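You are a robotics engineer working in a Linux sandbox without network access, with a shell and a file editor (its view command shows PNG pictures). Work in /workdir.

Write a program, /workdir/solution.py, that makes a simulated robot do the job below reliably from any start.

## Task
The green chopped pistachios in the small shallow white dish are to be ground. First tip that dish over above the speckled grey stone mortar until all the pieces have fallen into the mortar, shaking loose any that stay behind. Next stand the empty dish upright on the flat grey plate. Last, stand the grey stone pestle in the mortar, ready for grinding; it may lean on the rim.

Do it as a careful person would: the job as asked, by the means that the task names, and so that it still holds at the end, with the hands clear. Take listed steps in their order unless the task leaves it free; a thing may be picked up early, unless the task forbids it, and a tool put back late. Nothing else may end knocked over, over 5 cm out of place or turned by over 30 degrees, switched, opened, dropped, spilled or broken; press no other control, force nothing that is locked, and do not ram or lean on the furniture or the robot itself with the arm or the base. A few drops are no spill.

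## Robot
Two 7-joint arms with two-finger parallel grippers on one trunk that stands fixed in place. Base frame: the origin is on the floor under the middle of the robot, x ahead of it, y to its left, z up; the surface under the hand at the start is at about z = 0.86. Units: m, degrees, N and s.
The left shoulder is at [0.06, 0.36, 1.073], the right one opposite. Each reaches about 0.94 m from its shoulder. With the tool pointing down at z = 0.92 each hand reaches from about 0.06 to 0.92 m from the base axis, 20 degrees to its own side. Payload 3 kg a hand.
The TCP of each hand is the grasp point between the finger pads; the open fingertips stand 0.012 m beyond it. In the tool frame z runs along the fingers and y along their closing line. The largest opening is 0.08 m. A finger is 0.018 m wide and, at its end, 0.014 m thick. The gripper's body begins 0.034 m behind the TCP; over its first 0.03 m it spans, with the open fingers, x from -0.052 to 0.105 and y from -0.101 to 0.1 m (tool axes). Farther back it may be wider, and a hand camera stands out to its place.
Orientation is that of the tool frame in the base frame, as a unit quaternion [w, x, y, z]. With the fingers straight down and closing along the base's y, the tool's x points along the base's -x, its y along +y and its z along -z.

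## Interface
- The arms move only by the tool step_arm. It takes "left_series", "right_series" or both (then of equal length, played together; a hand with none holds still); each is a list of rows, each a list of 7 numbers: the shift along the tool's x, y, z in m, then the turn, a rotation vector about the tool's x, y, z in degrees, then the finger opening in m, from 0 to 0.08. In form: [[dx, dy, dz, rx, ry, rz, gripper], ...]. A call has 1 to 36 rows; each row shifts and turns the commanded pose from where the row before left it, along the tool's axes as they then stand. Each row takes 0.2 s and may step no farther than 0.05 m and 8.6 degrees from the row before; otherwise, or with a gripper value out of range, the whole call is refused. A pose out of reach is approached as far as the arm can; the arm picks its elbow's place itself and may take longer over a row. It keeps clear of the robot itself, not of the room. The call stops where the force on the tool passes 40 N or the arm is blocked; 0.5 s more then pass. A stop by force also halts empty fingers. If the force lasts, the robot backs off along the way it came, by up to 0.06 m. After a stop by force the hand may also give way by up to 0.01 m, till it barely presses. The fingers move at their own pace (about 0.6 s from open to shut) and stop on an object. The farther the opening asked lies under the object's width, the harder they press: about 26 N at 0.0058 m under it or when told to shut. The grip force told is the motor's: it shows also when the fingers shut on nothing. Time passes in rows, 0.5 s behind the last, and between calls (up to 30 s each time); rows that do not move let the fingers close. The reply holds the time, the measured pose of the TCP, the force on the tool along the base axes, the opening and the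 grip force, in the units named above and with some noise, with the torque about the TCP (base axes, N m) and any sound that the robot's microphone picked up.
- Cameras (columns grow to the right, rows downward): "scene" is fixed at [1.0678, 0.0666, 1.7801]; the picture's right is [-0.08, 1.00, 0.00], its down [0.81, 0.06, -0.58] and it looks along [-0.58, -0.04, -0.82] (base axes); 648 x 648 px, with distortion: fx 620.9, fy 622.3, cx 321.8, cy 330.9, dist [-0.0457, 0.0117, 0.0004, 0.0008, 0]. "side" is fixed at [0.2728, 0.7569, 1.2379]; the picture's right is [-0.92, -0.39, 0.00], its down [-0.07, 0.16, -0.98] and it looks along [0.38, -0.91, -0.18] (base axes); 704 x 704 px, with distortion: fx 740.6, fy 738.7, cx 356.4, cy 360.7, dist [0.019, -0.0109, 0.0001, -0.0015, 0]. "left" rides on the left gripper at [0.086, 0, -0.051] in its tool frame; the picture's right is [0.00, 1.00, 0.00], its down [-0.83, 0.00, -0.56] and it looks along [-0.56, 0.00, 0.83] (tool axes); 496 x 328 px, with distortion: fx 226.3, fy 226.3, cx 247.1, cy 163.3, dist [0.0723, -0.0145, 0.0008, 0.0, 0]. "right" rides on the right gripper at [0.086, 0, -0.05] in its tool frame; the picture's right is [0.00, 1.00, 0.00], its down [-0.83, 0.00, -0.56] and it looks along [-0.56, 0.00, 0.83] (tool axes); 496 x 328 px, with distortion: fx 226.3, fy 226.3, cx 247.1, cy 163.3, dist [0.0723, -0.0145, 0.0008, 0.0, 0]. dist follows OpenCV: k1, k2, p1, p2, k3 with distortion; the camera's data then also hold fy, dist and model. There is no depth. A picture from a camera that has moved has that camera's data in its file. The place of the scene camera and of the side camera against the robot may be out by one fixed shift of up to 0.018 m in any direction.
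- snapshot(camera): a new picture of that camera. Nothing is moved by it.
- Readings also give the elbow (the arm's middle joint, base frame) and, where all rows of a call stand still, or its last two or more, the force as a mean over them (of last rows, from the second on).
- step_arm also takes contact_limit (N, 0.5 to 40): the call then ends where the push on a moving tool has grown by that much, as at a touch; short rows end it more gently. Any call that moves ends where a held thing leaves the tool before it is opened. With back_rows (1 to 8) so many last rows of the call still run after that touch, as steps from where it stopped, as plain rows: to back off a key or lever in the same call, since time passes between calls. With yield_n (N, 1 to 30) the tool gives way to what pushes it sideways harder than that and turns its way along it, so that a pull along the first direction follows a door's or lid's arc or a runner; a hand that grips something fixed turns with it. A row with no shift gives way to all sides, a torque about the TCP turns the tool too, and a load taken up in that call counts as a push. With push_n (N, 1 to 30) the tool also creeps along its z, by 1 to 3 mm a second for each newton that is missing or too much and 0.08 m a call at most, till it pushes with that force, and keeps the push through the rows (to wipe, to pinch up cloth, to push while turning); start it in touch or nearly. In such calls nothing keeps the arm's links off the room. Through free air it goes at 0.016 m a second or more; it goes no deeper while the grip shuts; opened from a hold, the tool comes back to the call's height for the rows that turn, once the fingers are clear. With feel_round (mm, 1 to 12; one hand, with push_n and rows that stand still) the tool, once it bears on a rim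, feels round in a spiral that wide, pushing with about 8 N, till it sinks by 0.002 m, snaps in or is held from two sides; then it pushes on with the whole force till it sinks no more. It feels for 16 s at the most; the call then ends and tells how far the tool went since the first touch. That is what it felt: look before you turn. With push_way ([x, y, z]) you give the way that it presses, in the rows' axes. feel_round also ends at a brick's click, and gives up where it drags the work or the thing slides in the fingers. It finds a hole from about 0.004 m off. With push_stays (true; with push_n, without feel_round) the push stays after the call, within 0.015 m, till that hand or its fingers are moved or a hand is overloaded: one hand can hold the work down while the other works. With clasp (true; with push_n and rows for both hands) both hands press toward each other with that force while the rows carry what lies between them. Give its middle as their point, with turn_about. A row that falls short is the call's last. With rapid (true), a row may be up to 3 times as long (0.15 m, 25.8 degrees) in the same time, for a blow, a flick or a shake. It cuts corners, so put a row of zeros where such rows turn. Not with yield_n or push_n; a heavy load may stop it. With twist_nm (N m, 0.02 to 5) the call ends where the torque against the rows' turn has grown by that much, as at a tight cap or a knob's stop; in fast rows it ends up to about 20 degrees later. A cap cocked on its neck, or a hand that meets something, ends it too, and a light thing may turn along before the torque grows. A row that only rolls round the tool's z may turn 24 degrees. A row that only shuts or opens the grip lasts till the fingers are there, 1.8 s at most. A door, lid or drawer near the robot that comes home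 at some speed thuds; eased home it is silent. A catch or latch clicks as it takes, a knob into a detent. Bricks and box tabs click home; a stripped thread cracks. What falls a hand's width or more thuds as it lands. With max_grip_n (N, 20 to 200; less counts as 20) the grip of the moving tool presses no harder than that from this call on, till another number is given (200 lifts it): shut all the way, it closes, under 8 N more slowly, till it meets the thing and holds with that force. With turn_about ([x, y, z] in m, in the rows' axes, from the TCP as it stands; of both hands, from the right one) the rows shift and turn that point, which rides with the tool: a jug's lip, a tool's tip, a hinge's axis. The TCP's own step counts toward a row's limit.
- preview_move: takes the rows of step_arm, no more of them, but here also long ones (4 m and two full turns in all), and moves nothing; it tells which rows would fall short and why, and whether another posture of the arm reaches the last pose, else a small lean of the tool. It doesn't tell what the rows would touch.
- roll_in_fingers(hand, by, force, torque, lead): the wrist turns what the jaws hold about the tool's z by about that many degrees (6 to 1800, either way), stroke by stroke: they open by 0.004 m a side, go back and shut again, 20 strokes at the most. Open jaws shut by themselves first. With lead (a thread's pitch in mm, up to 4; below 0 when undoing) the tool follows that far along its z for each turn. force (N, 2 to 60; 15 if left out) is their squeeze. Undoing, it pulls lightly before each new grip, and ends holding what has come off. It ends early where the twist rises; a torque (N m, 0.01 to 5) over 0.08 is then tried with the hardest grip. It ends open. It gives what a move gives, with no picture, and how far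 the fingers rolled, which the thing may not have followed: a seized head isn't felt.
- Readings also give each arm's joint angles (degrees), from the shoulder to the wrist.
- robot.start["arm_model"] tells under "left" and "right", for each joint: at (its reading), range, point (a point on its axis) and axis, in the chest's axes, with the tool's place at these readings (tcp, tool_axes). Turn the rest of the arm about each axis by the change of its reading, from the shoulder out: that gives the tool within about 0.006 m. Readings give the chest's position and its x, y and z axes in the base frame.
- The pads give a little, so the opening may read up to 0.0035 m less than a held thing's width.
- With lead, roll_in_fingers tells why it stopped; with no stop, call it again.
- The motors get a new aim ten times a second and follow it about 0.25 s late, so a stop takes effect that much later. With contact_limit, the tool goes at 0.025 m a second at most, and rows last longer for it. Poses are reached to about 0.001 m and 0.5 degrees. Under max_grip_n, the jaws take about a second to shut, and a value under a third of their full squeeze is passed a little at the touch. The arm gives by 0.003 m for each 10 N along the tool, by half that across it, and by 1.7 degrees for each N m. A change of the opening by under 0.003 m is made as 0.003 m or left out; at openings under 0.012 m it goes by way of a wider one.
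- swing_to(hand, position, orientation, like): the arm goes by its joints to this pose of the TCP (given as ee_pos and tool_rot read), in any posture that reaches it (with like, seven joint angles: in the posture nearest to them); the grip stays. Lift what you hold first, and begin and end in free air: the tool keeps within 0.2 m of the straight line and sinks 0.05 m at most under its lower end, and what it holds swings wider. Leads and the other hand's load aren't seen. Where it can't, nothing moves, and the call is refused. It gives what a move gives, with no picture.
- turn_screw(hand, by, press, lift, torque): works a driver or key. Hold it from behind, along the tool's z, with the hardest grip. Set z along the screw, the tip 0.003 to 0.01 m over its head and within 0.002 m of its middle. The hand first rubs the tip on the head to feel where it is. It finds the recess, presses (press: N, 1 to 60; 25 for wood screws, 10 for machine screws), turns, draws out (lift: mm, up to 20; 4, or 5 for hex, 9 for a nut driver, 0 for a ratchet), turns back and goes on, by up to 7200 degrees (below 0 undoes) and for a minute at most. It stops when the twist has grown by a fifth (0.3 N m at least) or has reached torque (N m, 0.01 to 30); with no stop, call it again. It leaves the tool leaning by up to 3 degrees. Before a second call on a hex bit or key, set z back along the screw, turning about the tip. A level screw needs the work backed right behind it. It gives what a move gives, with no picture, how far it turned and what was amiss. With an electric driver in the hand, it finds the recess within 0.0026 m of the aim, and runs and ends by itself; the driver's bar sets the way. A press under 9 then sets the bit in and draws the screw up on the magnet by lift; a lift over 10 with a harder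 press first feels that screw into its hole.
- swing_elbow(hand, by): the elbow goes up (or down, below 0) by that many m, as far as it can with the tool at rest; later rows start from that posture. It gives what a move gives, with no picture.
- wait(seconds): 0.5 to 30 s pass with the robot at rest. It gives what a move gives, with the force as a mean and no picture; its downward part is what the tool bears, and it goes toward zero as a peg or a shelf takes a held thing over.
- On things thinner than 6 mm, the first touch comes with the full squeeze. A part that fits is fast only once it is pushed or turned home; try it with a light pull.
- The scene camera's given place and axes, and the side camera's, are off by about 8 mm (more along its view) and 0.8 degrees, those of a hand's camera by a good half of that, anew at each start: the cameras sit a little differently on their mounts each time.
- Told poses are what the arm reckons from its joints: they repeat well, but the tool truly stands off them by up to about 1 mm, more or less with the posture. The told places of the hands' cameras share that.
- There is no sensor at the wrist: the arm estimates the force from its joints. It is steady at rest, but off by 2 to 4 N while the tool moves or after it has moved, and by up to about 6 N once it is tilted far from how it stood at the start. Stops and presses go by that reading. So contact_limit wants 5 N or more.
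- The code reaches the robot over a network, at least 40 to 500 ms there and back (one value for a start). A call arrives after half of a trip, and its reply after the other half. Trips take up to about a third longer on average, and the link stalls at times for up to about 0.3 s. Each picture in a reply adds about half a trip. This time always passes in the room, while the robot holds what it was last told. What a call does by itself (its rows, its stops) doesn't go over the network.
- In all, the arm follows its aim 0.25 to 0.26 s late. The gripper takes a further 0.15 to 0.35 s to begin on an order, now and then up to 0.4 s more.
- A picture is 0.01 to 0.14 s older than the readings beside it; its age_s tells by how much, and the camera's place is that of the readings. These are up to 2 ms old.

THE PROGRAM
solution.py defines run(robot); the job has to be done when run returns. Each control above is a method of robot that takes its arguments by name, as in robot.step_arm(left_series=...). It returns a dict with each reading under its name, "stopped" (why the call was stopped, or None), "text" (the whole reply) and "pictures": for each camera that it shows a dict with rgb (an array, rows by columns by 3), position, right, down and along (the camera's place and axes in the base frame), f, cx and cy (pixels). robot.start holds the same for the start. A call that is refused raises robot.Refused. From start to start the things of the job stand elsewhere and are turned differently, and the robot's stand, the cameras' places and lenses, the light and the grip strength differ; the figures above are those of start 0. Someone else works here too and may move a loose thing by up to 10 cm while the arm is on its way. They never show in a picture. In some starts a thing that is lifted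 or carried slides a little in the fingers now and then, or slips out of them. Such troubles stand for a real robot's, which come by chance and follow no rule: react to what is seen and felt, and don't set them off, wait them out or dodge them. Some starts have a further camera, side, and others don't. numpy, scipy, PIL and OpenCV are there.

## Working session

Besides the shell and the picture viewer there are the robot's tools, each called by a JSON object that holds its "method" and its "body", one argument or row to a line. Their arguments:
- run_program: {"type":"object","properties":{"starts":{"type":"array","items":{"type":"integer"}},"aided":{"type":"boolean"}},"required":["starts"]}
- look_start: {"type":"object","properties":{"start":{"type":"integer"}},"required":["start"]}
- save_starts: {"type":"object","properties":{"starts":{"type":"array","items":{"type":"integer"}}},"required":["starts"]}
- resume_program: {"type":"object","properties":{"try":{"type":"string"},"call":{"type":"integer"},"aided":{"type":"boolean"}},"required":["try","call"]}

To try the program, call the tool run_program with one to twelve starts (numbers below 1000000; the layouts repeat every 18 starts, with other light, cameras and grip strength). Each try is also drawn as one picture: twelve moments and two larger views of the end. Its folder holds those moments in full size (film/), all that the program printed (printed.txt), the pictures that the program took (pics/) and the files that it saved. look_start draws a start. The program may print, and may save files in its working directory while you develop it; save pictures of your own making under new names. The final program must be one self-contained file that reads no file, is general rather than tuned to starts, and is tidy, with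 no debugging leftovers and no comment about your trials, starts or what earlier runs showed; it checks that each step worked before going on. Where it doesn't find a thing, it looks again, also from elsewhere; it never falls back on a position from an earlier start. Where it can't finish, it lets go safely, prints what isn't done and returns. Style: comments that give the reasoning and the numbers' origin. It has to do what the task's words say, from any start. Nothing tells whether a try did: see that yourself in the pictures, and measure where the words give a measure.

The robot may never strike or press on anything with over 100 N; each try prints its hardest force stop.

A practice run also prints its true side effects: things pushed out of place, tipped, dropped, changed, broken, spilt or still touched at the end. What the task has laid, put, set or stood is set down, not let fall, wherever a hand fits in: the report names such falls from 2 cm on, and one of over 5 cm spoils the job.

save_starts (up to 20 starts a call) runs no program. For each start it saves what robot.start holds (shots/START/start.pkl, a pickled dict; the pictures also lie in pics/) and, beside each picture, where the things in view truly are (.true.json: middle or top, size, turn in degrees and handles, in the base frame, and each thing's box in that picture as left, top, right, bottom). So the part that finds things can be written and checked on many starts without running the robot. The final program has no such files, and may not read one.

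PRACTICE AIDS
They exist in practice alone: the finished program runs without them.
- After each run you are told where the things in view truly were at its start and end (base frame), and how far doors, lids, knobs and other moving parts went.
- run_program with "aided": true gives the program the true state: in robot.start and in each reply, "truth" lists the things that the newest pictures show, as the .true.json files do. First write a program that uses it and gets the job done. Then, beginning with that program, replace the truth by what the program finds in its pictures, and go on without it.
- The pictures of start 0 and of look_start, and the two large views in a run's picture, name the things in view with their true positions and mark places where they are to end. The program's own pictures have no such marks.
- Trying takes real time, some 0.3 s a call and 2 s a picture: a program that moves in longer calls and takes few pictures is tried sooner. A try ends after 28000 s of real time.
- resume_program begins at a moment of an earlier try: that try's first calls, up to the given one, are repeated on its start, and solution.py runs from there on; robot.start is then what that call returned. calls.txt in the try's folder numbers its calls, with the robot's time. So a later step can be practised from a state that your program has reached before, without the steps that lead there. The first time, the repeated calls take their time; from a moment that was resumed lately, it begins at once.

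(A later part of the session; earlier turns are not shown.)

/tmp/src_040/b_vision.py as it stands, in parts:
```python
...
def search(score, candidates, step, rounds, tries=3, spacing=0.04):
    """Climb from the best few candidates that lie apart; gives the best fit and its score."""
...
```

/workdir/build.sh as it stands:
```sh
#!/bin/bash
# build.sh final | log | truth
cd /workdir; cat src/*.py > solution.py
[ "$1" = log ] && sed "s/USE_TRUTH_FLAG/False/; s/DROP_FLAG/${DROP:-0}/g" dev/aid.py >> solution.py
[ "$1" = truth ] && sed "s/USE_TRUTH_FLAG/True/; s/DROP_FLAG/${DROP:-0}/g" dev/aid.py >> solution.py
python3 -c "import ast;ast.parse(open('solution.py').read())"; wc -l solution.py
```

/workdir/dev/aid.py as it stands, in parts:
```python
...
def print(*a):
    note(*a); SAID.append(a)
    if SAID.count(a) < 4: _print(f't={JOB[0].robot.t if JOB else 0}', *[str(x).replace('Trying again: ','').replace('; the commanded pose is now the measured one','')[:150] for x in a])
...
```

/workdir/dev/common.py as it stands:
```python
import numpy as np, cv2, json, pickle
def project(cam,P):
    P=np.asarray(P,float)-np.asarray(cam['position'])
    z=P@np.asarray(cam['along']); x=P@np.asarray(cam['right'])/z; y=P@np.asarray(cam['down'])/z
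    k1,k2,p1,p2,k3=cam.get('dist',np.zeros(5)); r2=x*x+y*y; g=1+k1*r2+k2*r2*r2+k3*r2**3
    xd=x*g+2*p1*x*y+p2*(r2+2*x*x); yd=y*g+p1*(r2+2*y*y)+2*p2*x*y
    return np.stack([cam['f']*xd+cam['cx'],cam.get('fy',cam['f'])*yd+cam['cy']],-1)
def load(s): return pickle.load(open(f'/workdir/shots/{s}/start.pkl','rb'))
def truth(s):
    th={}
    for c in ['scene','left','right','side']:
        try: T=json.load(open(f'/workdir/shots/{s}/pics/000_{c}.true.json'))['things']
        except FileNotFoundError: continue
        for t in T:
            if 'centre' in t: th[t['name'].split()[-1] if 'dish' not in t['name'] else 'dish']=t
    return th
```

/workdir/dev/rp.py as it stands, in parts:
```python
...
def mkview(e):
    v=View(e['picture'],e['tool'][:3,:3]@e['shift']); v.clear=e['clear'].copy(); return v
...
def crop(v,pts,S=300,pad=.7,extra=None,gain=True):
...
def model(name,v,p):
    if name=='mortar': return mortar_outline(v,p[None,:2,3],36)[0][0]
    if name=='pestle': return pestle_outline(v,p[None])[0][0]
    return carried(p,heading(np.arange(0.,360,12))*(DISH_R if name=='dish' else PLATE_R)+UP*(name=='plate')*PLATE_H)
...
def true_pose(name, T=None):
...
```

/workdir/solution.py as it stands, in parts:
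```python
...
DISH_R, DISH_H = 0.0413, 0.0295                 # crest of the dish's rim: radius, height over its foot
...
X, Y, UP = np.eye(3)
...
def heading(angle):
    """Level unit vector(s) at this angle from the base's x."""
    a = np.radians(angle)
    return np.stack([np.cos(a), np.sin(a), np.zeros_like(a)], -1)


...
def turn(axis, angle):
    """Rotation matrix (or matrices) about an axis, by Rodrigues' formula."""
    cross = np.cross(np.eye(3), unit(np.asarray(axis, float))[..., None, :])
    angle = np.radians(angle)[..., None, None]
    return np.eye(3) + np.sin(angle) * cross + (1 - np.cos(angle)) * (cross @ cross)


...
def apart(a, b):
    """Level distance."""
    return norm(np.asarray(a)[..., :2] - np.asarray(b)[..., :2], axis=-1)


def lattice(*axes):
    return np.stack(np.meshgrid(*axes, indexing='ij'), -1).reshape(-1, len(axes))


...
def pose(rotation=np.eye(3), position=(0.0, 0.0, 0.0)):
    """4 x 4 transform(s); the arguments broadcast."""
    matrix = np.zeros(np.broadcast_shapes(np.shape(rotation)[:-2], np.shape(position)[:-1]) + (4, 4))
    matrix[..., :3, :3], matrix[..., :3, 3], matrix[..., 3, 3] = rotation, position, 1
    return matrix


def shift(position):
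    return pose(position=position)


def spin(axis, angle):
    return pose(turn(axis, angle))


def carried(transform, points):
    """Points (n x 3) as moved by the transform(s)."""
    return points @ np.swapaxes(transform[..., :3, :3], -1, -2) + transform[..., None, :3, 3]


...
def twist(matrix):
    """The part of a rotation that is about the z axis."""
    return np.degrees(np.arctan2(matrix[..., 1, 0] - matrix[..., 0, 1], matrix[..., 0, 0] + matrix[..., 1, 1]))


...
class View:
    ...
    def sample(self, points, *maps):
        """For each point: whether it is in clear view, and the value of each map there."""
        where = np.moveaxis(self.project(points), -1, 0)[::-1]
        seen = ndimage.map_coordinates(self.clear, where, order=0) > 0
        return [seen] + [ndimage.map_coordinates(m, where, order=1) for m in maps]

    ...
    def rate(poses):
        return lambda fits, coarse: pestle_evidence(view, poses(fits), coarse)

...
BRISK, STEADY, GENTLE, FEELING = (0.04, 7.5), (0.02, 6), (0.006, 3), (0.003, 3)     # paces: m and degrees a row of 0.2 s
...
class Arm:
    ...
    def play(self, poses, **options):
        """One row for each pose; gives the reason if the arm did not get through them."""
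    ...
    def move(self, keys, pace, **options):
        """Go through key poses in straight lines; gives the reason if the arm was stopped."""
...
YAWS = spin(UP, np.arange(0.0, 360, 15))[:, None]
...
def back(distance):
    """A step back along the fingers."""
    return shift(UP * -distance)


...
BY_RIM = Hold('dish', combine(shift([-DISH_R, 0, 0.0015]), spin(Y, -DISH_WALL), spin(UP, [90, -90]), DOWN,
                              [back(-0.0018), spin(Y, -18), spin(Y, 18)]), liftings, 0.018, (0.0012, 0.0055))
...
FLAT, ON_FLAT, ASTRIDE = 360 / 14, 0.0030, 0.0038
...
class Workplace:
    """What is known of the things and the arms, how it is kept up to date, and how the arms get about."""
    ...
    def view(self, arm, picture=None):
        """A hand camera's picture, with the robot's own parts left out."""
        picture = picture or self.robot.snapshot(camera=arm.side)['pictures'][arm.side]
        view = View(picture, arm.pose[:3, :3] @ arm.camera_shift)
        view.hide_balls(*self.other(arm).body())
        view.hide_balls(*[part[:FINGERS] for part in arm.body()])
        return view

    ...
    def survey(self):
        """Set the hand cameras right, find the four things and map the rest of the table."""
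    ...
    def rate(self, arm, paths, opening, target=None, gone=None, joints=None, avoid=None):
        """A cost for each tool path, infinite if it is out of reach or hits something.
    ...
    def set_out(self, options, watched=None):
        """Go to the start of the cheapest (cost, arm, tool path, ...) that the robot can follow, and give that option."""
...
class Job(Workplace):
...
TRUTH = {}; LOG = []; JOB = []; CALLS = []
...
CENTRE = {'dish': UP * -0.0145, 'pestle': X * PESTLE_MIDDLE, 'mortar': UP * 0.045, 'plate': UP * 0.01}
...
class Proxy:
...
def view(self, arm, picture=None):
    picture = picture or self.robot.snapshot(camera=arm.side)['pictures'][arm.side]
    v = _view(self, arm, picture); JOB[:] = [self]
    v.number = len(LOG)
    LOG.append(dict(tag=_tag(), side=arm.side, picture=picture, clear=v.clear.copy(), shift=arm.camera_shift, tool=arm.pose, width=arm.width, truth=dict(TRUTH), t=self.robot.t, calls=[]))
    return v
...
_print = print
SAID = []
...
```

```bash
cd /workdir; cat > dev/e1.py <<'E'
import pickle,glob,numpy as np,collections
rows=collections.defaultdict(list)
for d in sorted(glob.glob('runs/0*')):
    if d.split('/')[1][:3] not in '027 028 029 032 034 037 041'.split(): continue
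    try: L=pickle.load(open(d+'/log.pkl','rb'))
    except Exception as e: continue
    for i,e in enumerate(L):
        for c in e['calls']:
            if c[0]=='find' and c[1] in('mortar','plate') and 'check' in e['tag'] and c[4][1]>=1 and c[1] in e['truth']:
                err=np.linalg.norm(c[4][0][:2,3]-e['truth'][c[1]]['centre'][:2])
                own=c[3]['holder_pose'] is not None and np.allclose(c[3]['holder_pose'],e['tool'])
                dist=np.linalg.norm(np.array(e['picture']['position'])-c[4][0][:3,3])
                step=[s for s in('pour','stand_dish','stand_pestle') if s in e['tag']]
                rows[c[1],step[0] if step else '',own].append((round(err*1e3,1),round(dist,2),round(c[4][1],2),d[5:],i))
for k,v in rows.items():
    a=np.array([x[0] for x in v]); print(k,len(v),'median',np.median(a),'p90',np.percentile(a,90).round(1),'dist',np.median([x[1] for x in v]),sorted(v)[-3:])
E
python3 dev/e1.py
```

```text
('mortar', 'pour', True) 58 median 1.15 p90 2.0 dist 0.23 [(np.float64(2.3), np.float64(0.23), np.float64(1.72), '034_start80', 12), (np.float64(2.5), np.float64(0.23), np.float64(1.34), '034_start7', 5), (np.float64(2.8), np.float64(0.23), np.float64(1.25), '041_start7', 5)]
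('mortar', 'pour', False) 61 median 3.0 p90 6.0 dist 0.48 [(np.float64(8.1), np.float64(0.72), np.float32(1.67), '041_start16', 11), (np.float64(8.8), np.float64(0.47), np.float64(2.23), '029_start76', 13), (np.float64(17.0), np.float64(0.67), np.float64(1.63), '041_start15', 37)]
('plate', 'stand_dish', True) 52 median 2.45 p90 3.5 dist 0.24 [(np.float64(4.1), np.float64(0.15), np.float64(1.31), '029_start76', 19), (np.float64(4.1), np.float64(0.24), np.float64(1.37), '028_start72', 12), (np.float64(4.5), np.float64(0.24), np.float64(1.73), '027_start67', 12)]
('plate', 'stand_dish', False) 23 median 2.7 p90 4.8 dist 0.38 [(np.float64(4.8), np.float64(0.38), np.float64(1.84), '034_start78', 15), (np.float64(5.4), np.float64(0.48), np.float64(1.47), '037_start91', 15), (np.float64(5.5), np.float64(0.8), np.float64(1.35), '041_start9', 15)]
('mortar', 'stand_pestle', False) 4 median 4.05 p90 5.3 dist 0.48 [(np.float64(2.8), np.float64(0.48), np.float64(2.27), '027_start59', 25), (np.float64(5.3), np.float64(0.48), np.float64(1.9), '034_start81', 25), (np.float64(5.3), np.float64(0.48), np.float64(2.16), '034_start81', 23)]
('mortar', 'stand_pestle', True) 70 median 1.5 p90 2.7 dist 0.29000000000000004 [(np.float64(2.9), np.float64(0.34), np.float64(1.15), '029_start76', 42), (np.float64(3.7), np.float64(0.31), np.float64(1.71), '034_start65', 25), (np.float64(4.0), np.float64(0.31), np.float64(1.58), '028_start65', 26)]
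```

```bash
cd /workdir; export OMP_NUM_THREADS=1; cat > dev/e2.py <<'E'
import pickle,glob,numpy as np,collections
out=[]
for d in sorted(glob.glob('runs/0*')):
    try: L=pickle.load(open(d+'/log.pkl','rb'))
    except Exception as e: continue
    if not isinstance(L,list): continue
    for n in('mortar','plate'):
        P=[(e['truth'][n]['centre'][:2],e['t']) for e in L if isinstance(e,dict) and n in e.get('truth',{})]
        for (a,_),(b,t) in zip(P,P[1:]):
            m=np.linalg.norm(np.subtract(a,b))
            if m>.004: out.append((n,round(m*1e3),d[5:]))
print(sorted(out))
E
python3 dev/e2.py
cat > dev/e3.py <<'E'
exec(open('dev/rp.py').read())
L=pickle.load(open('runs/041_start15/log.pkl','rb'))
ims=[]
for i in (37,):
    e=L[i]; v=mkview(e); c=e['calls'][0]; ims.append(crop(v,model('mortar',v,c[4][0]),S=400,pad=1.5,extra=model('mortar',v,true_pose('mortar',e['truth']))))
for i in (20,23): ims.append(cv2.resize(L[i]['picture']['rgb'],(605,400)))
cv2.imwrite('pics/a.png',np.hstack(ims)[:,:,::-1])
E
python3 dev/e3.py
```

```text
[]
```

View /workdir/pics/a.png

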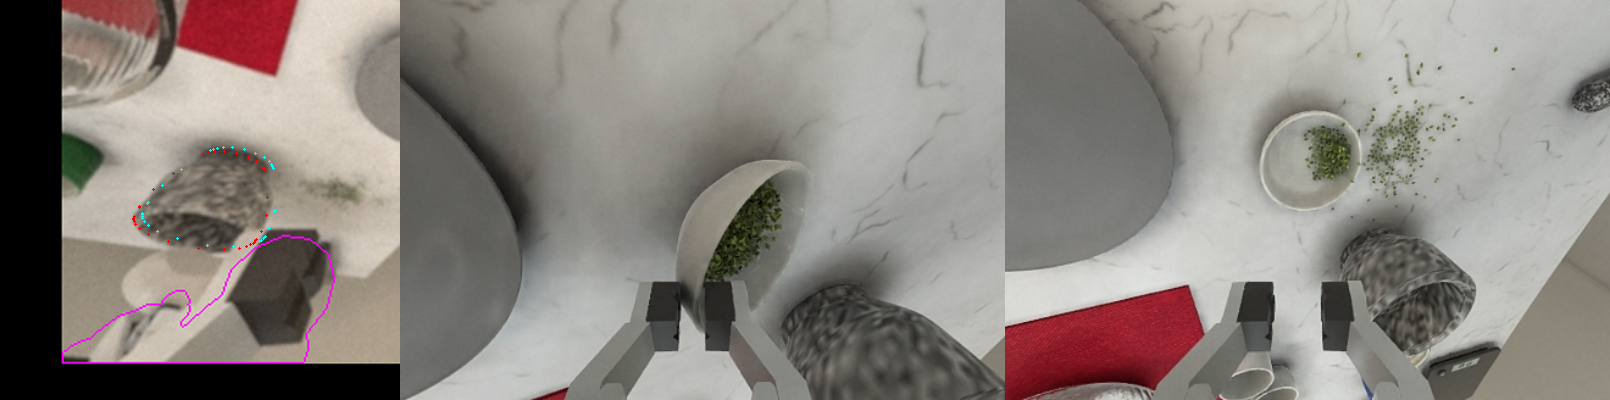

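```bash
cd /workdir; cat dev/exp_sag.py; ls runs | grep -E '^0(33|40)'; for d in runs/040*; do echo $d; head -c 1500 $d/printed.txt; echo; done; ls dev
```

```text
def run(robot):
    TRUTH.clear(); LOG.clear(); CALLS.clear(); JOB.clear(); SAID.clear()
    robot = Proxy(robot); job = Job(robot); out = []; job.survey(); home = true_pose('dish')
    Workplace.find = lambda self, name, view, near: (true_pose(name), 1.0)
    for _ in range(3):
        try: job.take(BY_RIM, lambda arm, grip: job.outlook(arm, 'dish', grip, 'mortar', pourings())); break
        except Trouble as t: job.recover(t)
    a = job.holder; grip = inv(job.as_taken); a.move(job.way_up[2], GENTLE); a.grip(.018)
    frame = job.way_up[2] @ job.as_taken; events = 0
    try:
        for k in range(N):
            if TRUTH['dish']['tilt'] > 10 or apart(TRUTH['dish']['centre'], home[:3, 3]) > .05: break
            tool = pose(frame[:3, :3], true_pose('dish')[:3, 3]) @ grip
            if norm((tool - a.aim)[:3, 3]) > .002: a.move([a.aim @ back(.04), tool @ back(.04), tool], STEADY)
            a.grip(0.0, max_grip_n=200); w0 = a.width
            def state(): return np.r_[robot.t, 1e3 * a.width, 1e3 * ((inv(a.pose) @ np.r_[TRUTH['dish']['centre'], 1])[2] - carried(job.as_taken, CENTRE['dish'][None])[0, 2]), TRUTH['dish']['tilt']]
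            rec = [state()]
            a.move(shift(UP * .03) @ tool, GENTLE); rec.append(state())
            while a.width > w0 + .0008 and len(rec) < 8:
                rep = _take(robot.wait(seconds=.5)); robot.t = rep['t']; a.note(rep); rec.append(state())
            events += abs(rec[-1][2] - rec[0][2]) > 3
            if len(rec) > 2: _print(k, ' '.join('%.1fs:w%.1f,z%.0f,t%.0f' % tuple(r - [rec[1][0], 0, 0, 0]) for r in rec))
            if a.width > .001: a.move(shift(UP * (.875 - TRUTH['dish']['centre'][2]) + ((home - true_pose('dish'))[:3, 3] * [1, 1, 0]).clip(-.001, .001)) @ a.aim, (.01, 3))
            a.grip(.018); out.append(np.array(rec))
    finally:
        pickle.dump(out, open('sags.pkl', 'wb')); _print(len(out), 'lifts', events, 'events')
033_start56
033_start7
040_start56
040_start6
040_start7
040_start83
runs/040_start56
46 -1.7s:w4.2,z-0,t1 0.0s:w9.0,z18,t27 1.2s:w3.9,z6,t1
108 -1.7s:w4.2,z1,t0 0.0s:w9.2,z18,t25 1.2s:w3.6,z7,t2
150 lifts 13 events

runs/040_start6
99 -2.2s:w3.6,z0,t0 0.0s:w4.6,z11,t8 1.6s:w3.2,z6,t1
150 lifts 14 events

runs/040_start7
27 -1.7s:w4.3,z0,t0 0.0s:w9.0,z17,t28 1.1s:w3.7,z7,t0
55 -1.7s:w3.4,z0,t0 0.0s:w7.4,z20,t21 1.1s:w2.5,z12,t3
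105 -1.5s:w2.8,z0,t0 0.0s:w7.7,z20,t24 1.1s:w2.2,z9,t1
141 -1.6s:w4.3,z0,t1 0.0s:w5.6,z11,t7 1.1s:w3.7,z7,t1
150 lifts 19 events

runs/040_start83
38 -1.6s:w2.9,z-0,t0 0.0s:w4.6,z15,t20 1.1s:w2.2,z7,t1
117 -1.6s:w2.5,z0,t0 0.0s:w7.9,z18,t25 1.1s:w2.1,z7,t0
121 -1.6s:w2.5,z0,t0 0.0s:w7.9,z18,t28 1.1s:w2.2,z5,t1
150 lifts 20 events

aid.py
an33.py
common.py
drops.py
ds.py
e1.py
e10.py
e2.py
e3.py
e4.py
e5.py
e6.py
e7.py
e8.py
e9.py
eh.py
em.sh
ev.py
exp.sh
exp_drop.py
exp_lean.py
exp_lift.py
exp_sag.py
exp_slide.py
fake.py
feat.py
fing.py
flip.py
hd.py
hp.py
hv.py
hz.py
inm.py
lib0.py
lm.py
mkshots.py
mont.py
pair.py
pf.py
pg.py
prof.py
rp.py
sc.py
sk.py
sl.py
sub.py
t1.py
t2.py
t3.py
tfind.py
tfind2.py
tpad.py
tr.sh
tv.py
tx.py
```

```bash
cd /workdir; cat dev/exp_lift.py; cat dev/an33.py; for d in runs/033*; do echo $d; ls $d | tr '\n' ' '; head -c 2500 $d/printed.txt; echo; done
```

```text
def run(robot):
    TRUTH.clear(); LOG.clear(); CALLS.clear(); JOB.clear(); SAID.clear()
    robot = Proxy(robot); job = Job(robot); out = []; job.survey(); home = true_pose('dish')
    Workplace.find = lambda self, name, view, near: (true_pose(name), 1.0)
    def loose():
        p = robot.snapshot(camera='scene')['pictures']['scene']; v = View(p)
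        return p['rgb']
    job.take(BY_RIM, lambda arm, grip: job.outlook(arm, 'dish', grip, 'mortar', pourings()))
    a = job.holder; grip = inv(job.as_taken); a.move(job.way_up[2], GENTLE); a.grip(.018)
    frame = job.way_up[2] @ job.as_taken; yaw0 = TRUTH['dish']['turned'] if 'turned' in TRUTH['dish'] else 0
    try:
        for k, force in enumerate(PLAN):
            if TRUTH['dish']['tilt'] > 10: break
            tool = pose(frame[:3, :3], true_pose('dish')[:3, 3]) @ grip
            if norm((tool - a.aim)[:3, 3]) > .002: a.move([a.aim @ back(.04), tool @ back(.04), tool], STEADY)
            a.grip(0.0, max_grip_n=force); w0 = a.width
            def state(): return np.r_[robot.t, 1e3 * a.width, 1e3 * ((inv(a.pose) @ np.r_[TRUTH['dish']['centre'], 1])[:3] - carried(job.as_taken, CENTRE['dish'][None])[0]), TRUTH['dish']['tilt']]
            rec = [state()]
            a.move(shift(UP * .03) @ tool, GENTLE); rec.append(state())
            a.move(shift(UP * .03 + (home - tool @ job.as_taken)[:3, 3] * [1, 1, 0] + X * .005) @ tool, GENTLE); rec.append(state())
            event = np.abs(np.array(rec)[1:, 4] - rec[0][4]).max() > 3 or a.width < .001
            if a.width > .001: a.move(shift(UP * (.875 - TRUTH['dish']['centre'][2])) @ a.aim, GENTLE)
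            a.grip(.018)
            pic = None
            if event or k % 10 == 0:
                a.move(a.aim @ back(.13), STEADY); pic = robot.snapshot(camera=a.side)['pictures'][a.side]['rgb']
            out.append((force, np.array(rec), event, pic))
    finally:
        pickle.dump(out, open('lifts.pkl', 'wb')); _print(len(out), 'lifts', sum(o[2] for o in out), 'events')
import pickle, sys, numpy as np, cv2, glob
for run in sorted(glob.glob('runs/033_start*')):
    out = pickle.load(open(run + '/lifts.pkl', 'rb'))
    ims = []
    print(run, len(out))
    for k, (force, rec, ev, pic) in enumerate(out):
        if ev: print(k, force, 'w', np.round(rec[:,1],1), 'z', np.round(rec[:,4],1), 'tilt', np.round(rec[:,5],0))
        if pic is not None:
            im = cv2.resize(pic[40:300, 110:390], None, fx=0.9, fy=0.9, interpolation=cv2.INTER_AREA).copy()
            cv2.putText(im, f'{k} {force} {"E" if ev else ""}', (3, 16), 0, 0.55, (255, 0, 0), 2)
            ims.append(im)
    while len(ims) % 7: ims.append(np.zeros_like(ims[0]))
    m = np.vstack([np.hstack(ims[i:i+7]) for i in range(0, len(ims), 7)])
    cv2.imwrite('pics/m33_%s.png' % run.split('start')[1], m[..., ::-1])
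runs/033_start56
calls.txt film film.png lifts.pkl pics printed.txt solution.py 120 lifts 13 events

runs/033_start7
calls.txt film film.png lifts.pkl pics printed.txt solution.py 120 lifts 17 events
```

```bash
cd /workdir; python3 dev/an33.py
```

```text
runs/033_start56 120
16 20 w [3.4 2.8 2.8] z [1.1 9.5 9.5] tilt [0. 3. 3.]
21 20 w [2.8 2.8 2.8] z [ 0.2 16.7 17.7] tilt [ 0. 13. 13.]
29 20 w [2.8 2.5 2.5] z [0.4 7.9 9.1] tilt [0. 2. 2.]
35 20 w [2.8 2.5 2.5] z [0.2 8.7 8.9] tilt [0. 3. 3.]
39 20 w [2.8 5.9 2.5] z [0.2 9.4 4.4] tilt [ 0. 15.  1.]
45 20 w [2.8 2.8 2.8] z [0.9 5.8 5.8] tilt [0. 0. 0.]
48 20 w [2.8 2.5 2.5] z [0.1 7.3 7. ] tilt [0. 2. 1.]
49 20 w [2.8 2.5 2.5] z [0.2 6.3 5.9] tilt [0. 0. 0.]
56 20 w [2.8 2.5 2.5] z [1.2 7.5 7.5] tilt [0. 1. 1.]
62 200 w [2.8 2.5 2.5] z [0.4 7.6 7.6] tilt [0. 1. 1.]
93 200 w [2.8 2.2 2.2] z [0.3 8.4 8.1] tilt [0. 2. 2.]
101 200 w [3.1 2.5 2.5] z [0.5 8.5 9.1] tilt [0. 1. 1.]
113 200 w [2.8 7.8 2.5] z [ 1.5 18.2  5.1] tilt [ 0. 29.  3.]
runs/033_start7 120
5 20 w [4.3 3.4 3.4] z [-0.1  5.7  6.2] tilt [0. 2. 2.]
7 20 w [3.7 3.4 3.1] z [ 0.5 12.  11.6] tilt [0. 4. 4.]
15 20 w [3.1 2.5 2.5] z [0.3 7.  7. ] tilt [0. 2. 2.]
29 20 w [3.1 2.8 2.8] z [1.3 8.2 8.2] tilt [0. 2. 2.]
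31 20 w [2.8 2.5 2.5] z [0.4 8.8 8.1] tilt [0. 1. 1.]
36 20 w [8.7 8.4 8.4] z [-4.8 -1.2 -1.6] tilt [0. 5. 5.]
37 20 w [2.8 2.2 2.2] z [0.1 9.  8.9] tilt [1. 3. 3.]
39 20 w [3.4 2.8 2.8] z [ 1.2 10.1 10. ] tilt [0. 2. 2.]
40 20 w [3.1 2.5 2.5] z [0.4 4.3 4.5] tilt [1. 0. 0.]
52 20 w [3.1 2.5 2.5] z [0.3 6.5 6. ] tilt [0. 1. 1.]
54 20 w [2.8 2.5 2.5] z [-0.1  4.5  4.9] tilt [0. 0. 0.]
59 20 w [2.8 2.5 2.5] z [-0.4  6.9  7.8] tilt [0. 2. 2.]
63 200 w [2.8 2.5 2.5] z [0.6 7.8 7.3] tilt [0. 0. 0.]
72 200 w [2.5 2.2 2.2] z [-0.   7.3  7.2] tilt [1. 2. 2.]
81 200 w [0. 0. 0.] z [11.2 40.  40.3] tilt [2. 2. 2.]
82 200 w [3.7 0.  0. ] z [ 0.7 29.  41.3] tilt [1. 2. 0.]
89 200 w [3.7 3.1 3.1] z [0.  6.9 7.4] tilt [1. 1. 1.]
```

View /workdir/pics/m33_7.png

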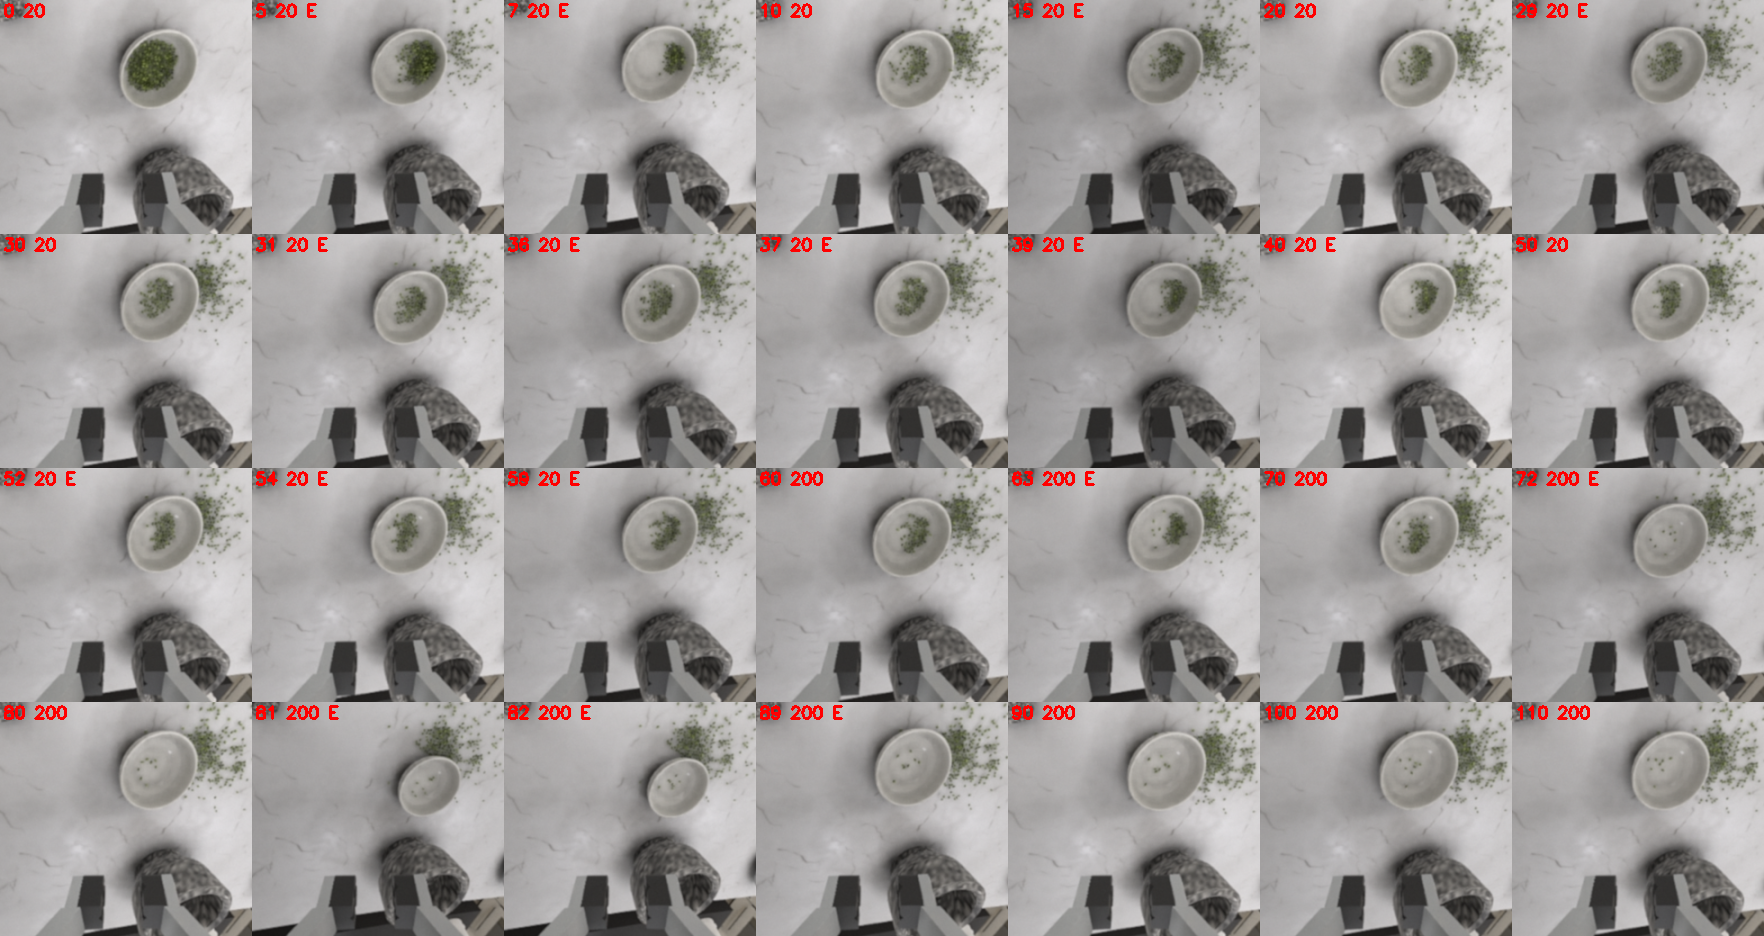

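```bash
cd /workdir; cat > dev/e4.py <<'E'
import glob,re
n=0;ev=[]
for d in sorted(glob.glob('runs/0*')):
    if int(d[5:8])<24: continue
    try: T=open(d+'/trace.txt').read().split('\n')
    except: continue
    prev=None
    for l in T:
        if not l.startswith('t='): continue
        m=re.search(r' w=([0-9.]+) G=([0-9.]+)',l)
        if ' take<pour' in l and 'held err' in l and prev:
            n+=1; e=[float(x) for x in re.search(r'err=\[([^]]*)\]',l).group(1).split()]
            if abs(e[2])>3 or float(m.group(1))<.001: ev.append((d[5:],l.split()[0],prev,m.groups(),e[2],re.search(r'tilt=(\d+)',l).group(1)))
        prev=m.groups() if m else None
print(n,'lifts')
for e in ev: print(e)
E
python3 dev/e4.py
```

```text
80 lifts
('024_start17', 't=28.7', ('0.0044', '39.1'), ('0.0038', '38.8'), 8.9, '2')
('027_start65', 't=19.1', ('0.0042', '29.1'), ('0.0038', '28.9'), 11.2, '3')
('029_start76', 't=17.7', ('0.0044', '28.4'), ('0.0036', '29.3'), 13.1, '5')
('032_start7', 't=21.2', ('0.004', '40.9'), ('0.0056', '26.0'), 14.9, '14')
('034_start80', 't=23.8', ('0.0041', '41.9'), ('0.0038', '41.7'), 6.9, '1')
('041_start15', 't=23.0', ('0.0042', '27.8'), ('0.0038', '27.6'), 10.1, '3')
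('041_start15', 't=100.1', ('0.0046', '28.3'), ('0.008', '1.2'), 13.3, '18')
('041_start3', 't=17.8', ('0.004', '27.2'), ('0.0028', '26.8'), 15.6, '8')
```

View /workdir/pics/m33_56.png

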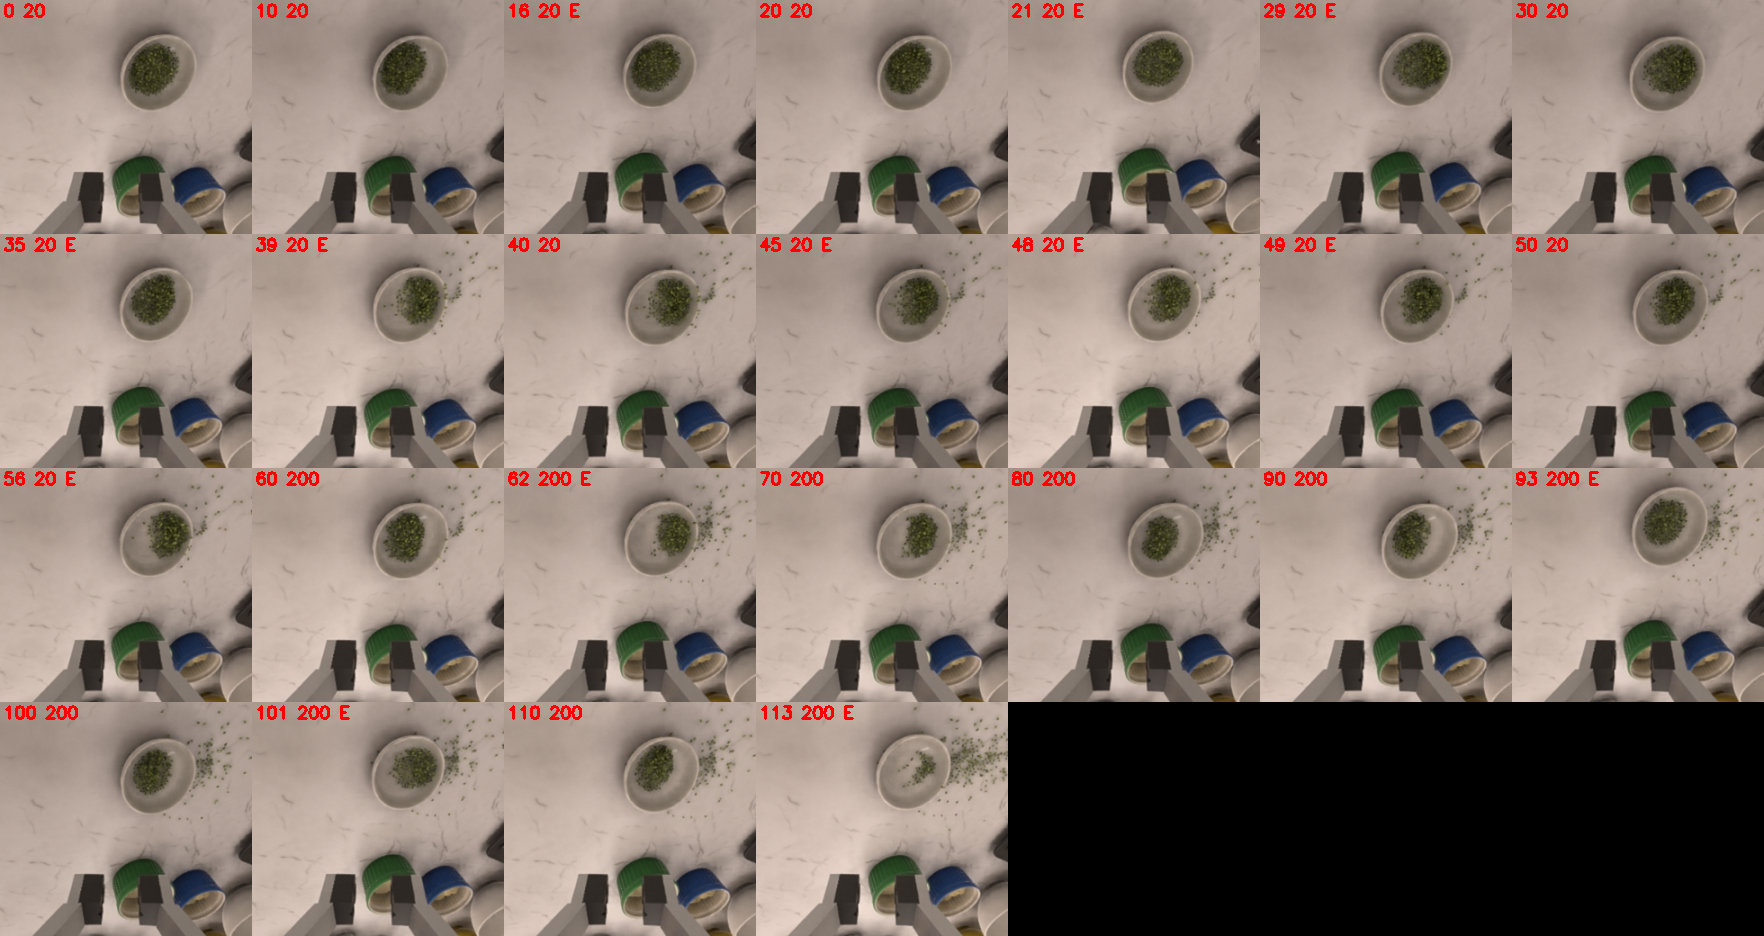

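```bash
cd /workdir; cat dev/exp.sh; cat > dev/exp_tilt.py <<'E'
def run(robot):
    TRUTH.clear(); LOG.clear(); CALLS.clear(); JOB.clear(); SAID.clear()
    robot = Proxy(robot); job = Job(robot); out = []; job.survey()
    Workplace.find = lambda self, name, view, near: (true_pose(name), 1.0)
    a = job.arms[0]
    def room_grip():
        home = true_pose('dish'); job.at['dish'] = home
        grips = YAWS[:, 0] @ BY_RIM.grips[0], YAWS[:, 0] @ BY_RIM.grips[len(BY_RIM.grips) // 2]
        best = None
        for g in (BY_RIM.grips[0], BY_RIM.grips[3]):
            fr = home @ YAWS[:, 0]
            paths = np.array([[f @ g @ back(.135), f @ g, shift(UP * .03) @ tilted(f, 30) @ g] for f in fr])
            c = job.rate(a, paths, .018, 'dish')
            if best is None or c.min() < best[0]: best = c.min(), fr[c.argmin()], g, paths[c.argmin()]
        return best
    def tilted(f, angle): return f @ shift(X * -DISH_R) @ spin(Y, -angle) @ shift(X * DISH_R)
    c, frame, grip, path = room_grip(); home = frame.copy()
    if not np.isfinite(c): return _print('no grip')
    job.set_out([(0, a, path)]); a.grip(.018); R = frame[:3, :3]; sign = 1; total = 0
    def look():
        a.move(pose(R, true_pose('dish')[:3, 3]) @ grip @ back(.13), STEADY)
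        v = job.view(a); d = pose(R, true_pose('dish')[:3, 3]); LOG.clear()
        g = lattice(np.arange(-.1, .16, .001), np.arange(-.1, .1, .001)); r = norm(g, axis=1)
        P = carried(d, np.c_[g, np.where(r < .04, -.02, -.0285)]); seen, green = v.sample(P, v.green)
        through = v.through(carried(d, heading(np.arange(0., 360, 10)) * DISH_R), 1).sample(P)[0]
        inside = green * through; outside = green * seen * ~through
        return dict(pic=v.rgb.astype(np.uint8), ins=inside.sum(), out=outside.sum(), cx=1e3 * (inside @ g[:, 0]) / max(inside.sum(), 1))
    first = last = look(); out.append(dict(k=-1, **last))
    try:
        for k in range(N):
            force, angle = PLAN[k % len(PLAN)]
            if TRUTH['dish']['tilt'] > 10 or apart(TRUTH['dish']['centre'], home[:3, 3]) > .05 or last['ins'] < .6 * first['ins']: break
            for attempt in range(3):
                f = pose(R, true_pose('dish')[:3, 3]); tool = f @ grip
                if norm((tool - a.aim)[:3, 3]) > .012: a.move([a.aim @ back(.04), tool @ back(.04), tool], STEADY)
                elif norm((tool - a.aim)[:3, 3]) > .0012: a.move(tool, STEADY)
                a.grip(0.0, max_grip_n=force)
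                if .0037 < a.width < .0055 or attempt == 2: break
                a.grip(.018)
                if a.width and attempt == 0: sign = -np.sign(twist(R @ home[:3, :3].T) + 1e-3); R = turn(UP, sign * FLAT / 2) @ R
                else: R = turn(UP, -sign * FLAT / 4) @ R
            w0 = a.width; up = shift(UP * .03) @ tilted(f, angle) @ grip
            def state(): return np.r_[1e3 * a.width, 1e3 * ((inv(a.pose) @ np.r_[TRUTH['dish']['centre'], 1])[2] - carried(inv(grip), CENTRE['dish'][None])[0, 2]), TRUTH['dish']['tilt']]
            rec = [state()]; a.move(up, (.006, 6)); rec.append(state())
            event = abs(rec[1][1] - rec[0][1]) > 3 or a.width < .001 or a.width > w0 + .001
            if event: a.play(a.aim[None]); rec.append(state())
            drift = ((home - f)[:3, 3] * [1, 1, 0]).clip(-.001, .001)
            if a.width > .001: a.move(shift(UP * 1e-3 * (max(rec[-1][1] - rec[0][1], 0) if event else 0) + drift) @ tool, (.008, 7))
            a.grip(.018)
            if event or k % 12 == 11:
                now = look(); out.append(dict(k=k, force=force, angle=angle, event=event, rec=np.array(rec), before={x: last[x] for x in ('ins', 'out', 'cx')}, **now)); last = now
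            CALLS.clear()
    finally:
        pickle.dump(out, open('tilts.pkl', 'wb')); _print(k, 'lifts', sum(o.get('event', 0) for o in out), 'events')
E
./build.sh log; (echo 'N=160; PLAN=[(20,0),(20,18),(20,30)]'; cat dev/exp_tilt.py) >> solution.py
cat > dev/an42.py <<'E'
import pickle, sys, numpy as np, cv2, glob
ims=[]; S={}
for run in sorted(r for p in sys.argv[1].split() for r in glob.glob(f'runs/{p}_start*')):
    try: out = pickle.load(open(run + '/tilts.pkl', 'rb'))
    except Exception: continue
    for o in out:
        if o.get('event') or (o['k']>=0 and o['out']-o['before']['out']>15):
            b=o['before']; r=o['rec']
            S.setdefault((o['force'],o['angle']),[]).append((run[9:].replace('start','s'),o['k'],'w%.1f'%r[0][0],'z%.0f'%(r[-1][1]-r[0][1]),'out%+.0f'%(o['out']-b['out']),'cx%.0f>%.0f'%(b['cx'],o['cx']),'' if o['event'] else 'NOEV'))
            im = cv2.resize(o['pic'][30:290, 90:410], None, fx=0.6, fy=0.6, interpolation=cv2.INTER_AREA).copy()
            cv2.putText(im, f"{run.split('start')[1]}:{o['k']} {o['force']}N {o['angle']}", (3, 14), 0, 0.45, (255, 0, 0), 1); ims.append(im)
for k,v in sorted(S.items()):
    sp=[x for x in v if float(x[4][3:])>15]; print(k,len(v),'events',len(sp),'spills')
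    if len(sys.argv)>2:
        for x in v: print('   ',*x)
ims=ims[:63]
while len(ims) % 9: ims.append(np.zeros_like(ims[0]))
cv2.imwrite('pics/a.png', np.vstack([np.hstack(ims[i:i+9]) for i in range(0, len(ims), 9)])[..., ::-1])
E
```

```text
#!/bin/bash
# exp.sh file params
cd /workdir; ./build.sh truth >/dev/null; sed "s/PARAMS/$2/" dev/$1 >> solution.py
1629 solution.py
```

{"method": "run_program", "body": {
  "starts": [56,7,83,15],
  "aided": true
}}

```text
start 56: the program ran to its end; ended at 1340 s after 805 calls; force stops 0; side effects: none; picture: runs/042_start56/film.png
truly, at the start (base frame, m): dish of chopped pistachios middle [0.871, 0.272, 0.875], turned 4.0 degrees; mortar middle [0.602, 0.093, 0.905], turned 108.0 degrees; side plate middle [0.652, -0.226, 0.87], turned -101.0 degrees; pestle middle [0.581, 0.333, 0.879], turned -28.0 degrees; mortar top [0.602, 0.093, 0.884], turned 108.0 degrees
truly, at the end (base frame, m): dish of chopped pistachios middle [0.871, 0.272, 0.875], turned 27.0 degrees; mortar middle [0.602, 0.093, 0.905], turned 108.0 degrees; side plate middle [0.652, -0.226, 0.87], turned -101.0 degrees; pestle middle [0.581, 0.333, 0.879], turned -28.0 degrees; mortar top [0.602, 0.093, 0.884], turned 108.0 degrees; ramekin of semolina middle [0.97, 0.11, 0.883], turned -90.0 degrees; ramekin of gram flour middle [1.09, 0.12, 0.883], turned -90.0 degrees; kitchen scale tare button middle [1.134, 0.245, 0.879], slid to -0.0 (shut 0.0, open 0.002); utensil drawer middle [0.713, -0.04, 0.742], slid to 0.0 (shut 0.0, open 0.34); fluted ramekin middle [0.987, -0.08, 0.879], turned -90.0 degrees; pinch bowl middle [0.913, -0.111, 0.881], turned -90.0 degrees; kitchen scale middle [1.22, 0.3, 0.869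], turned -90.0 degrees; bowl of flour middle [1.25, 0.13, 0.894], turned -90.0 degrees; small bowl middle [1.081, -0.105, 0.888], turned -90.0 degrees
truly, parts that move: kitchen scale tare button slides from 0 (shut) to 2 (open) mm: -0 at the start, -0 to -0 on the way, -0 at the end; utensil drawer slides from 0 (shut) to 340 (open) mm: 0 at the start, 0 to 0 on the way, 0 at the end
159 lifts 15 events

start 7: the program ran to its end; ended at 518 s after 339 calls; force stops 0; side effects: something was spilt; picture: runs/042_start7/film.png
truly, at the start (base frame, m): dish of chopped pistachios middle [0.764, 0.158, 0.875], turned 7.0 degrees; mortar middle [0.6, 0.083, 0.905], turned 178.0 degrees; side plate middle [0.593, -0.269, 0.87], turned 72.0 degrees; pestle middle [0.859, 0.324, 0.879], turned 24.0 degrees; mortar top [0.6, 0.083, 0.884], turned 178.0 degrees
truly, at the end (base frame, m): dish of chopped pistachios middle [0.766, 0.154, 0.875], turned 18.0 degrees; mortar middle [0.6, 0.083, 0.905], turned 178.0 degrees; side plate middle [0.593, -0.269, 0.87], turned 72.0 degrees; pestle middle [0.859, 0.324, 0.879], turned 24.0 degrees; ramekin of semolina middle [0.92, 0.11, 0.883], turned -90.0 degrees; ramekin of gram flour middle [1.04, 0.12, 0.883], turned -90.0 degrees; kitchen scale tare button middle [1.084, 0.245, 0.879], slid to -0.0 (shut 0.0, open 0.002); pinch bowl middle [0.863, -0.111, 0.881], turned -90.0 degrees; fluted ramekin middle [0.937, -0.08, 0.879], turned -90.0 degrees; utensil drawer middle [0.663, -0.04, 0.742], slid to 0.0 (shut 0.0, open 0.34)
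truly, parts that move: kitchen scale tare button slides from 0 (shut) to 2 (open) mm: -0 at the start, -0 to -0 on the way, -0 at the end; utensil drawer slides from 0 (shut) to 340 (open) mm: 0 at the start, 0 to 0 on the way, 0 at the end
63 lifts 10 events

start 83: the program ran to its end; ended at 1336 s after 855 calls; force stops 0; side effects: none; picture: runs/042_start83/film.png
truly, at the start (base frame, m): dish of chopped pistachios middle [0.861, 0.221, 0.875], turned -135.0 degrees; mortar middle [0.686, 0.021, 0.905], turned 170.0 degrees; side plate middle [0.611, -0.3, 0.87], turned 88.0 degrees; pestle middle [0.692, 0.172, 0.879], turned 168.0 degrees; mortar top [0.686, 0.021, 0.884], turned 170.0 degrees; pinch bowl middle [0.863, -0.161, 0.881], turned -90.0 degrees
truly, at the end (base frame, m): dish of chopped pistachios middle [0.861, 0.221, 0.875], turned -86.0 degrees; mortar middle [0.686, 0.021, 0.905], turned 170.0 degrees; side plate middle [0.611, -0.3, 0.87], turned 88.0 degrees; pestle middle [0.692, 0.172, 0.879], turned 168.0 degrees; mortar top [0.686, 0.021, 0.884], turned 170.0 degrees; ramekin of semolina middle [0.92, 0.06, 0.883], turned -90.0 degrees; ramekin of gram flour middle [1.04, 0.07, 0.883], turned -90.0 degrees; kitchen scale tare button middle [1.084, 0.195, 0.879], slid to -0.0 (shut 0.0, open 0.002); fluted ramekin middle [0.937, -0.13, 0.879], turned -90.0 degrees; kitchen scale middle [1.17, 0.25, 0.869], turned -90.0 degrees; pinch bowl middle [0.863, -0.161, 0.881], turned -90.0 degrees; bowl of flour middle [1.2, 0.08, 0.894], turned -90.0 degrees; small bowl middle [1.031, -0.155, 0.888], turned -90.0 degrees
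truly, parts that move: kitchen scale tare button slides from 0 (shut) to 2 (open) mm: -0 at the start, -0 to -0 on the way, -0 at the end; utensil drawer slides from 0 (shut) to 340 (open) mm: 0 at the start, 0 to 0 on the way, 0 at the end
159 lifts 20 events

start 15: the program ran to its end; ended at 1303 s after 826 calls; force stops 0; side effects: none; picture: runs/042_start15/film.png
truly, at the start (base frame, m): dish of chopped pistachios middle [0.907, 0.287, 0.875], turned -47.0 degrees; mortar middle [0.787, 0.108, 0.905], turned 20.0 degrees; side plate middle [0.601, -0.173, 0.87], turned -136.0 degrees; pestle middle [0.597, 0.374, 0.879], turned 107.0 degrees; mortar top [0.787, 0.108, 0.884], turned 20.0 degrees
truly, at the end (base frame, m): dish of chopped pistachios middle [0.907, 0.288, 0.875], turned -10.0 degrees; mortar middle [0.787, 0.108, 0.905], turned 20.0 degrees; side plate middle [0.601, -0.173, 0.87], turned -136.0 degrees; pestle middle [0.597, 0.374, 0.879], turned 107.0 degrees; mortar top [0.787, 0.108, 0.884], turned 20.0 degrees; ramekin of semolina middle [0.97, 0.16, 0.883], turned -90.0 degrees; kitchen scale tare button middle [1.134, 0.295, 0.879], slid to -0.0 (shut 0.0, open 0.002); ramekin of gram flour middle [1.09, 0.17, 0.883], turned -90.0 degrees; kitchen scale middle [1.22, 0.35, 0.869], turned -90.0 degrees; fluted ramekin middle [0.987, -0.03, 0.879], turned -90.0 degrees; pinch bowl middle [0.913, -0.061, 0.881], turned -90.0 degrees; utensil drawer middle [0.713, 0.01, 0.742], slid to 0.0 (shut 0.0, open 0.34); bowl of flour middle [1.25, 0.18, 0.894], turned -90.0 degrees; small bowl middle [1.081, -0.055, 0.888], turned -90.0 degrees
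truly, parts that move: kitchen scale tare button slides from 0 (shut) to 2 (open) mm: -0 at the start, -0 to -0 on the way, -0 at the end; utensil drawer slides from 0 (shut) to 340 (open) mm: 0 at the start, 0 to 0 on the way, 0 at the end
159 lifts 22 events
```

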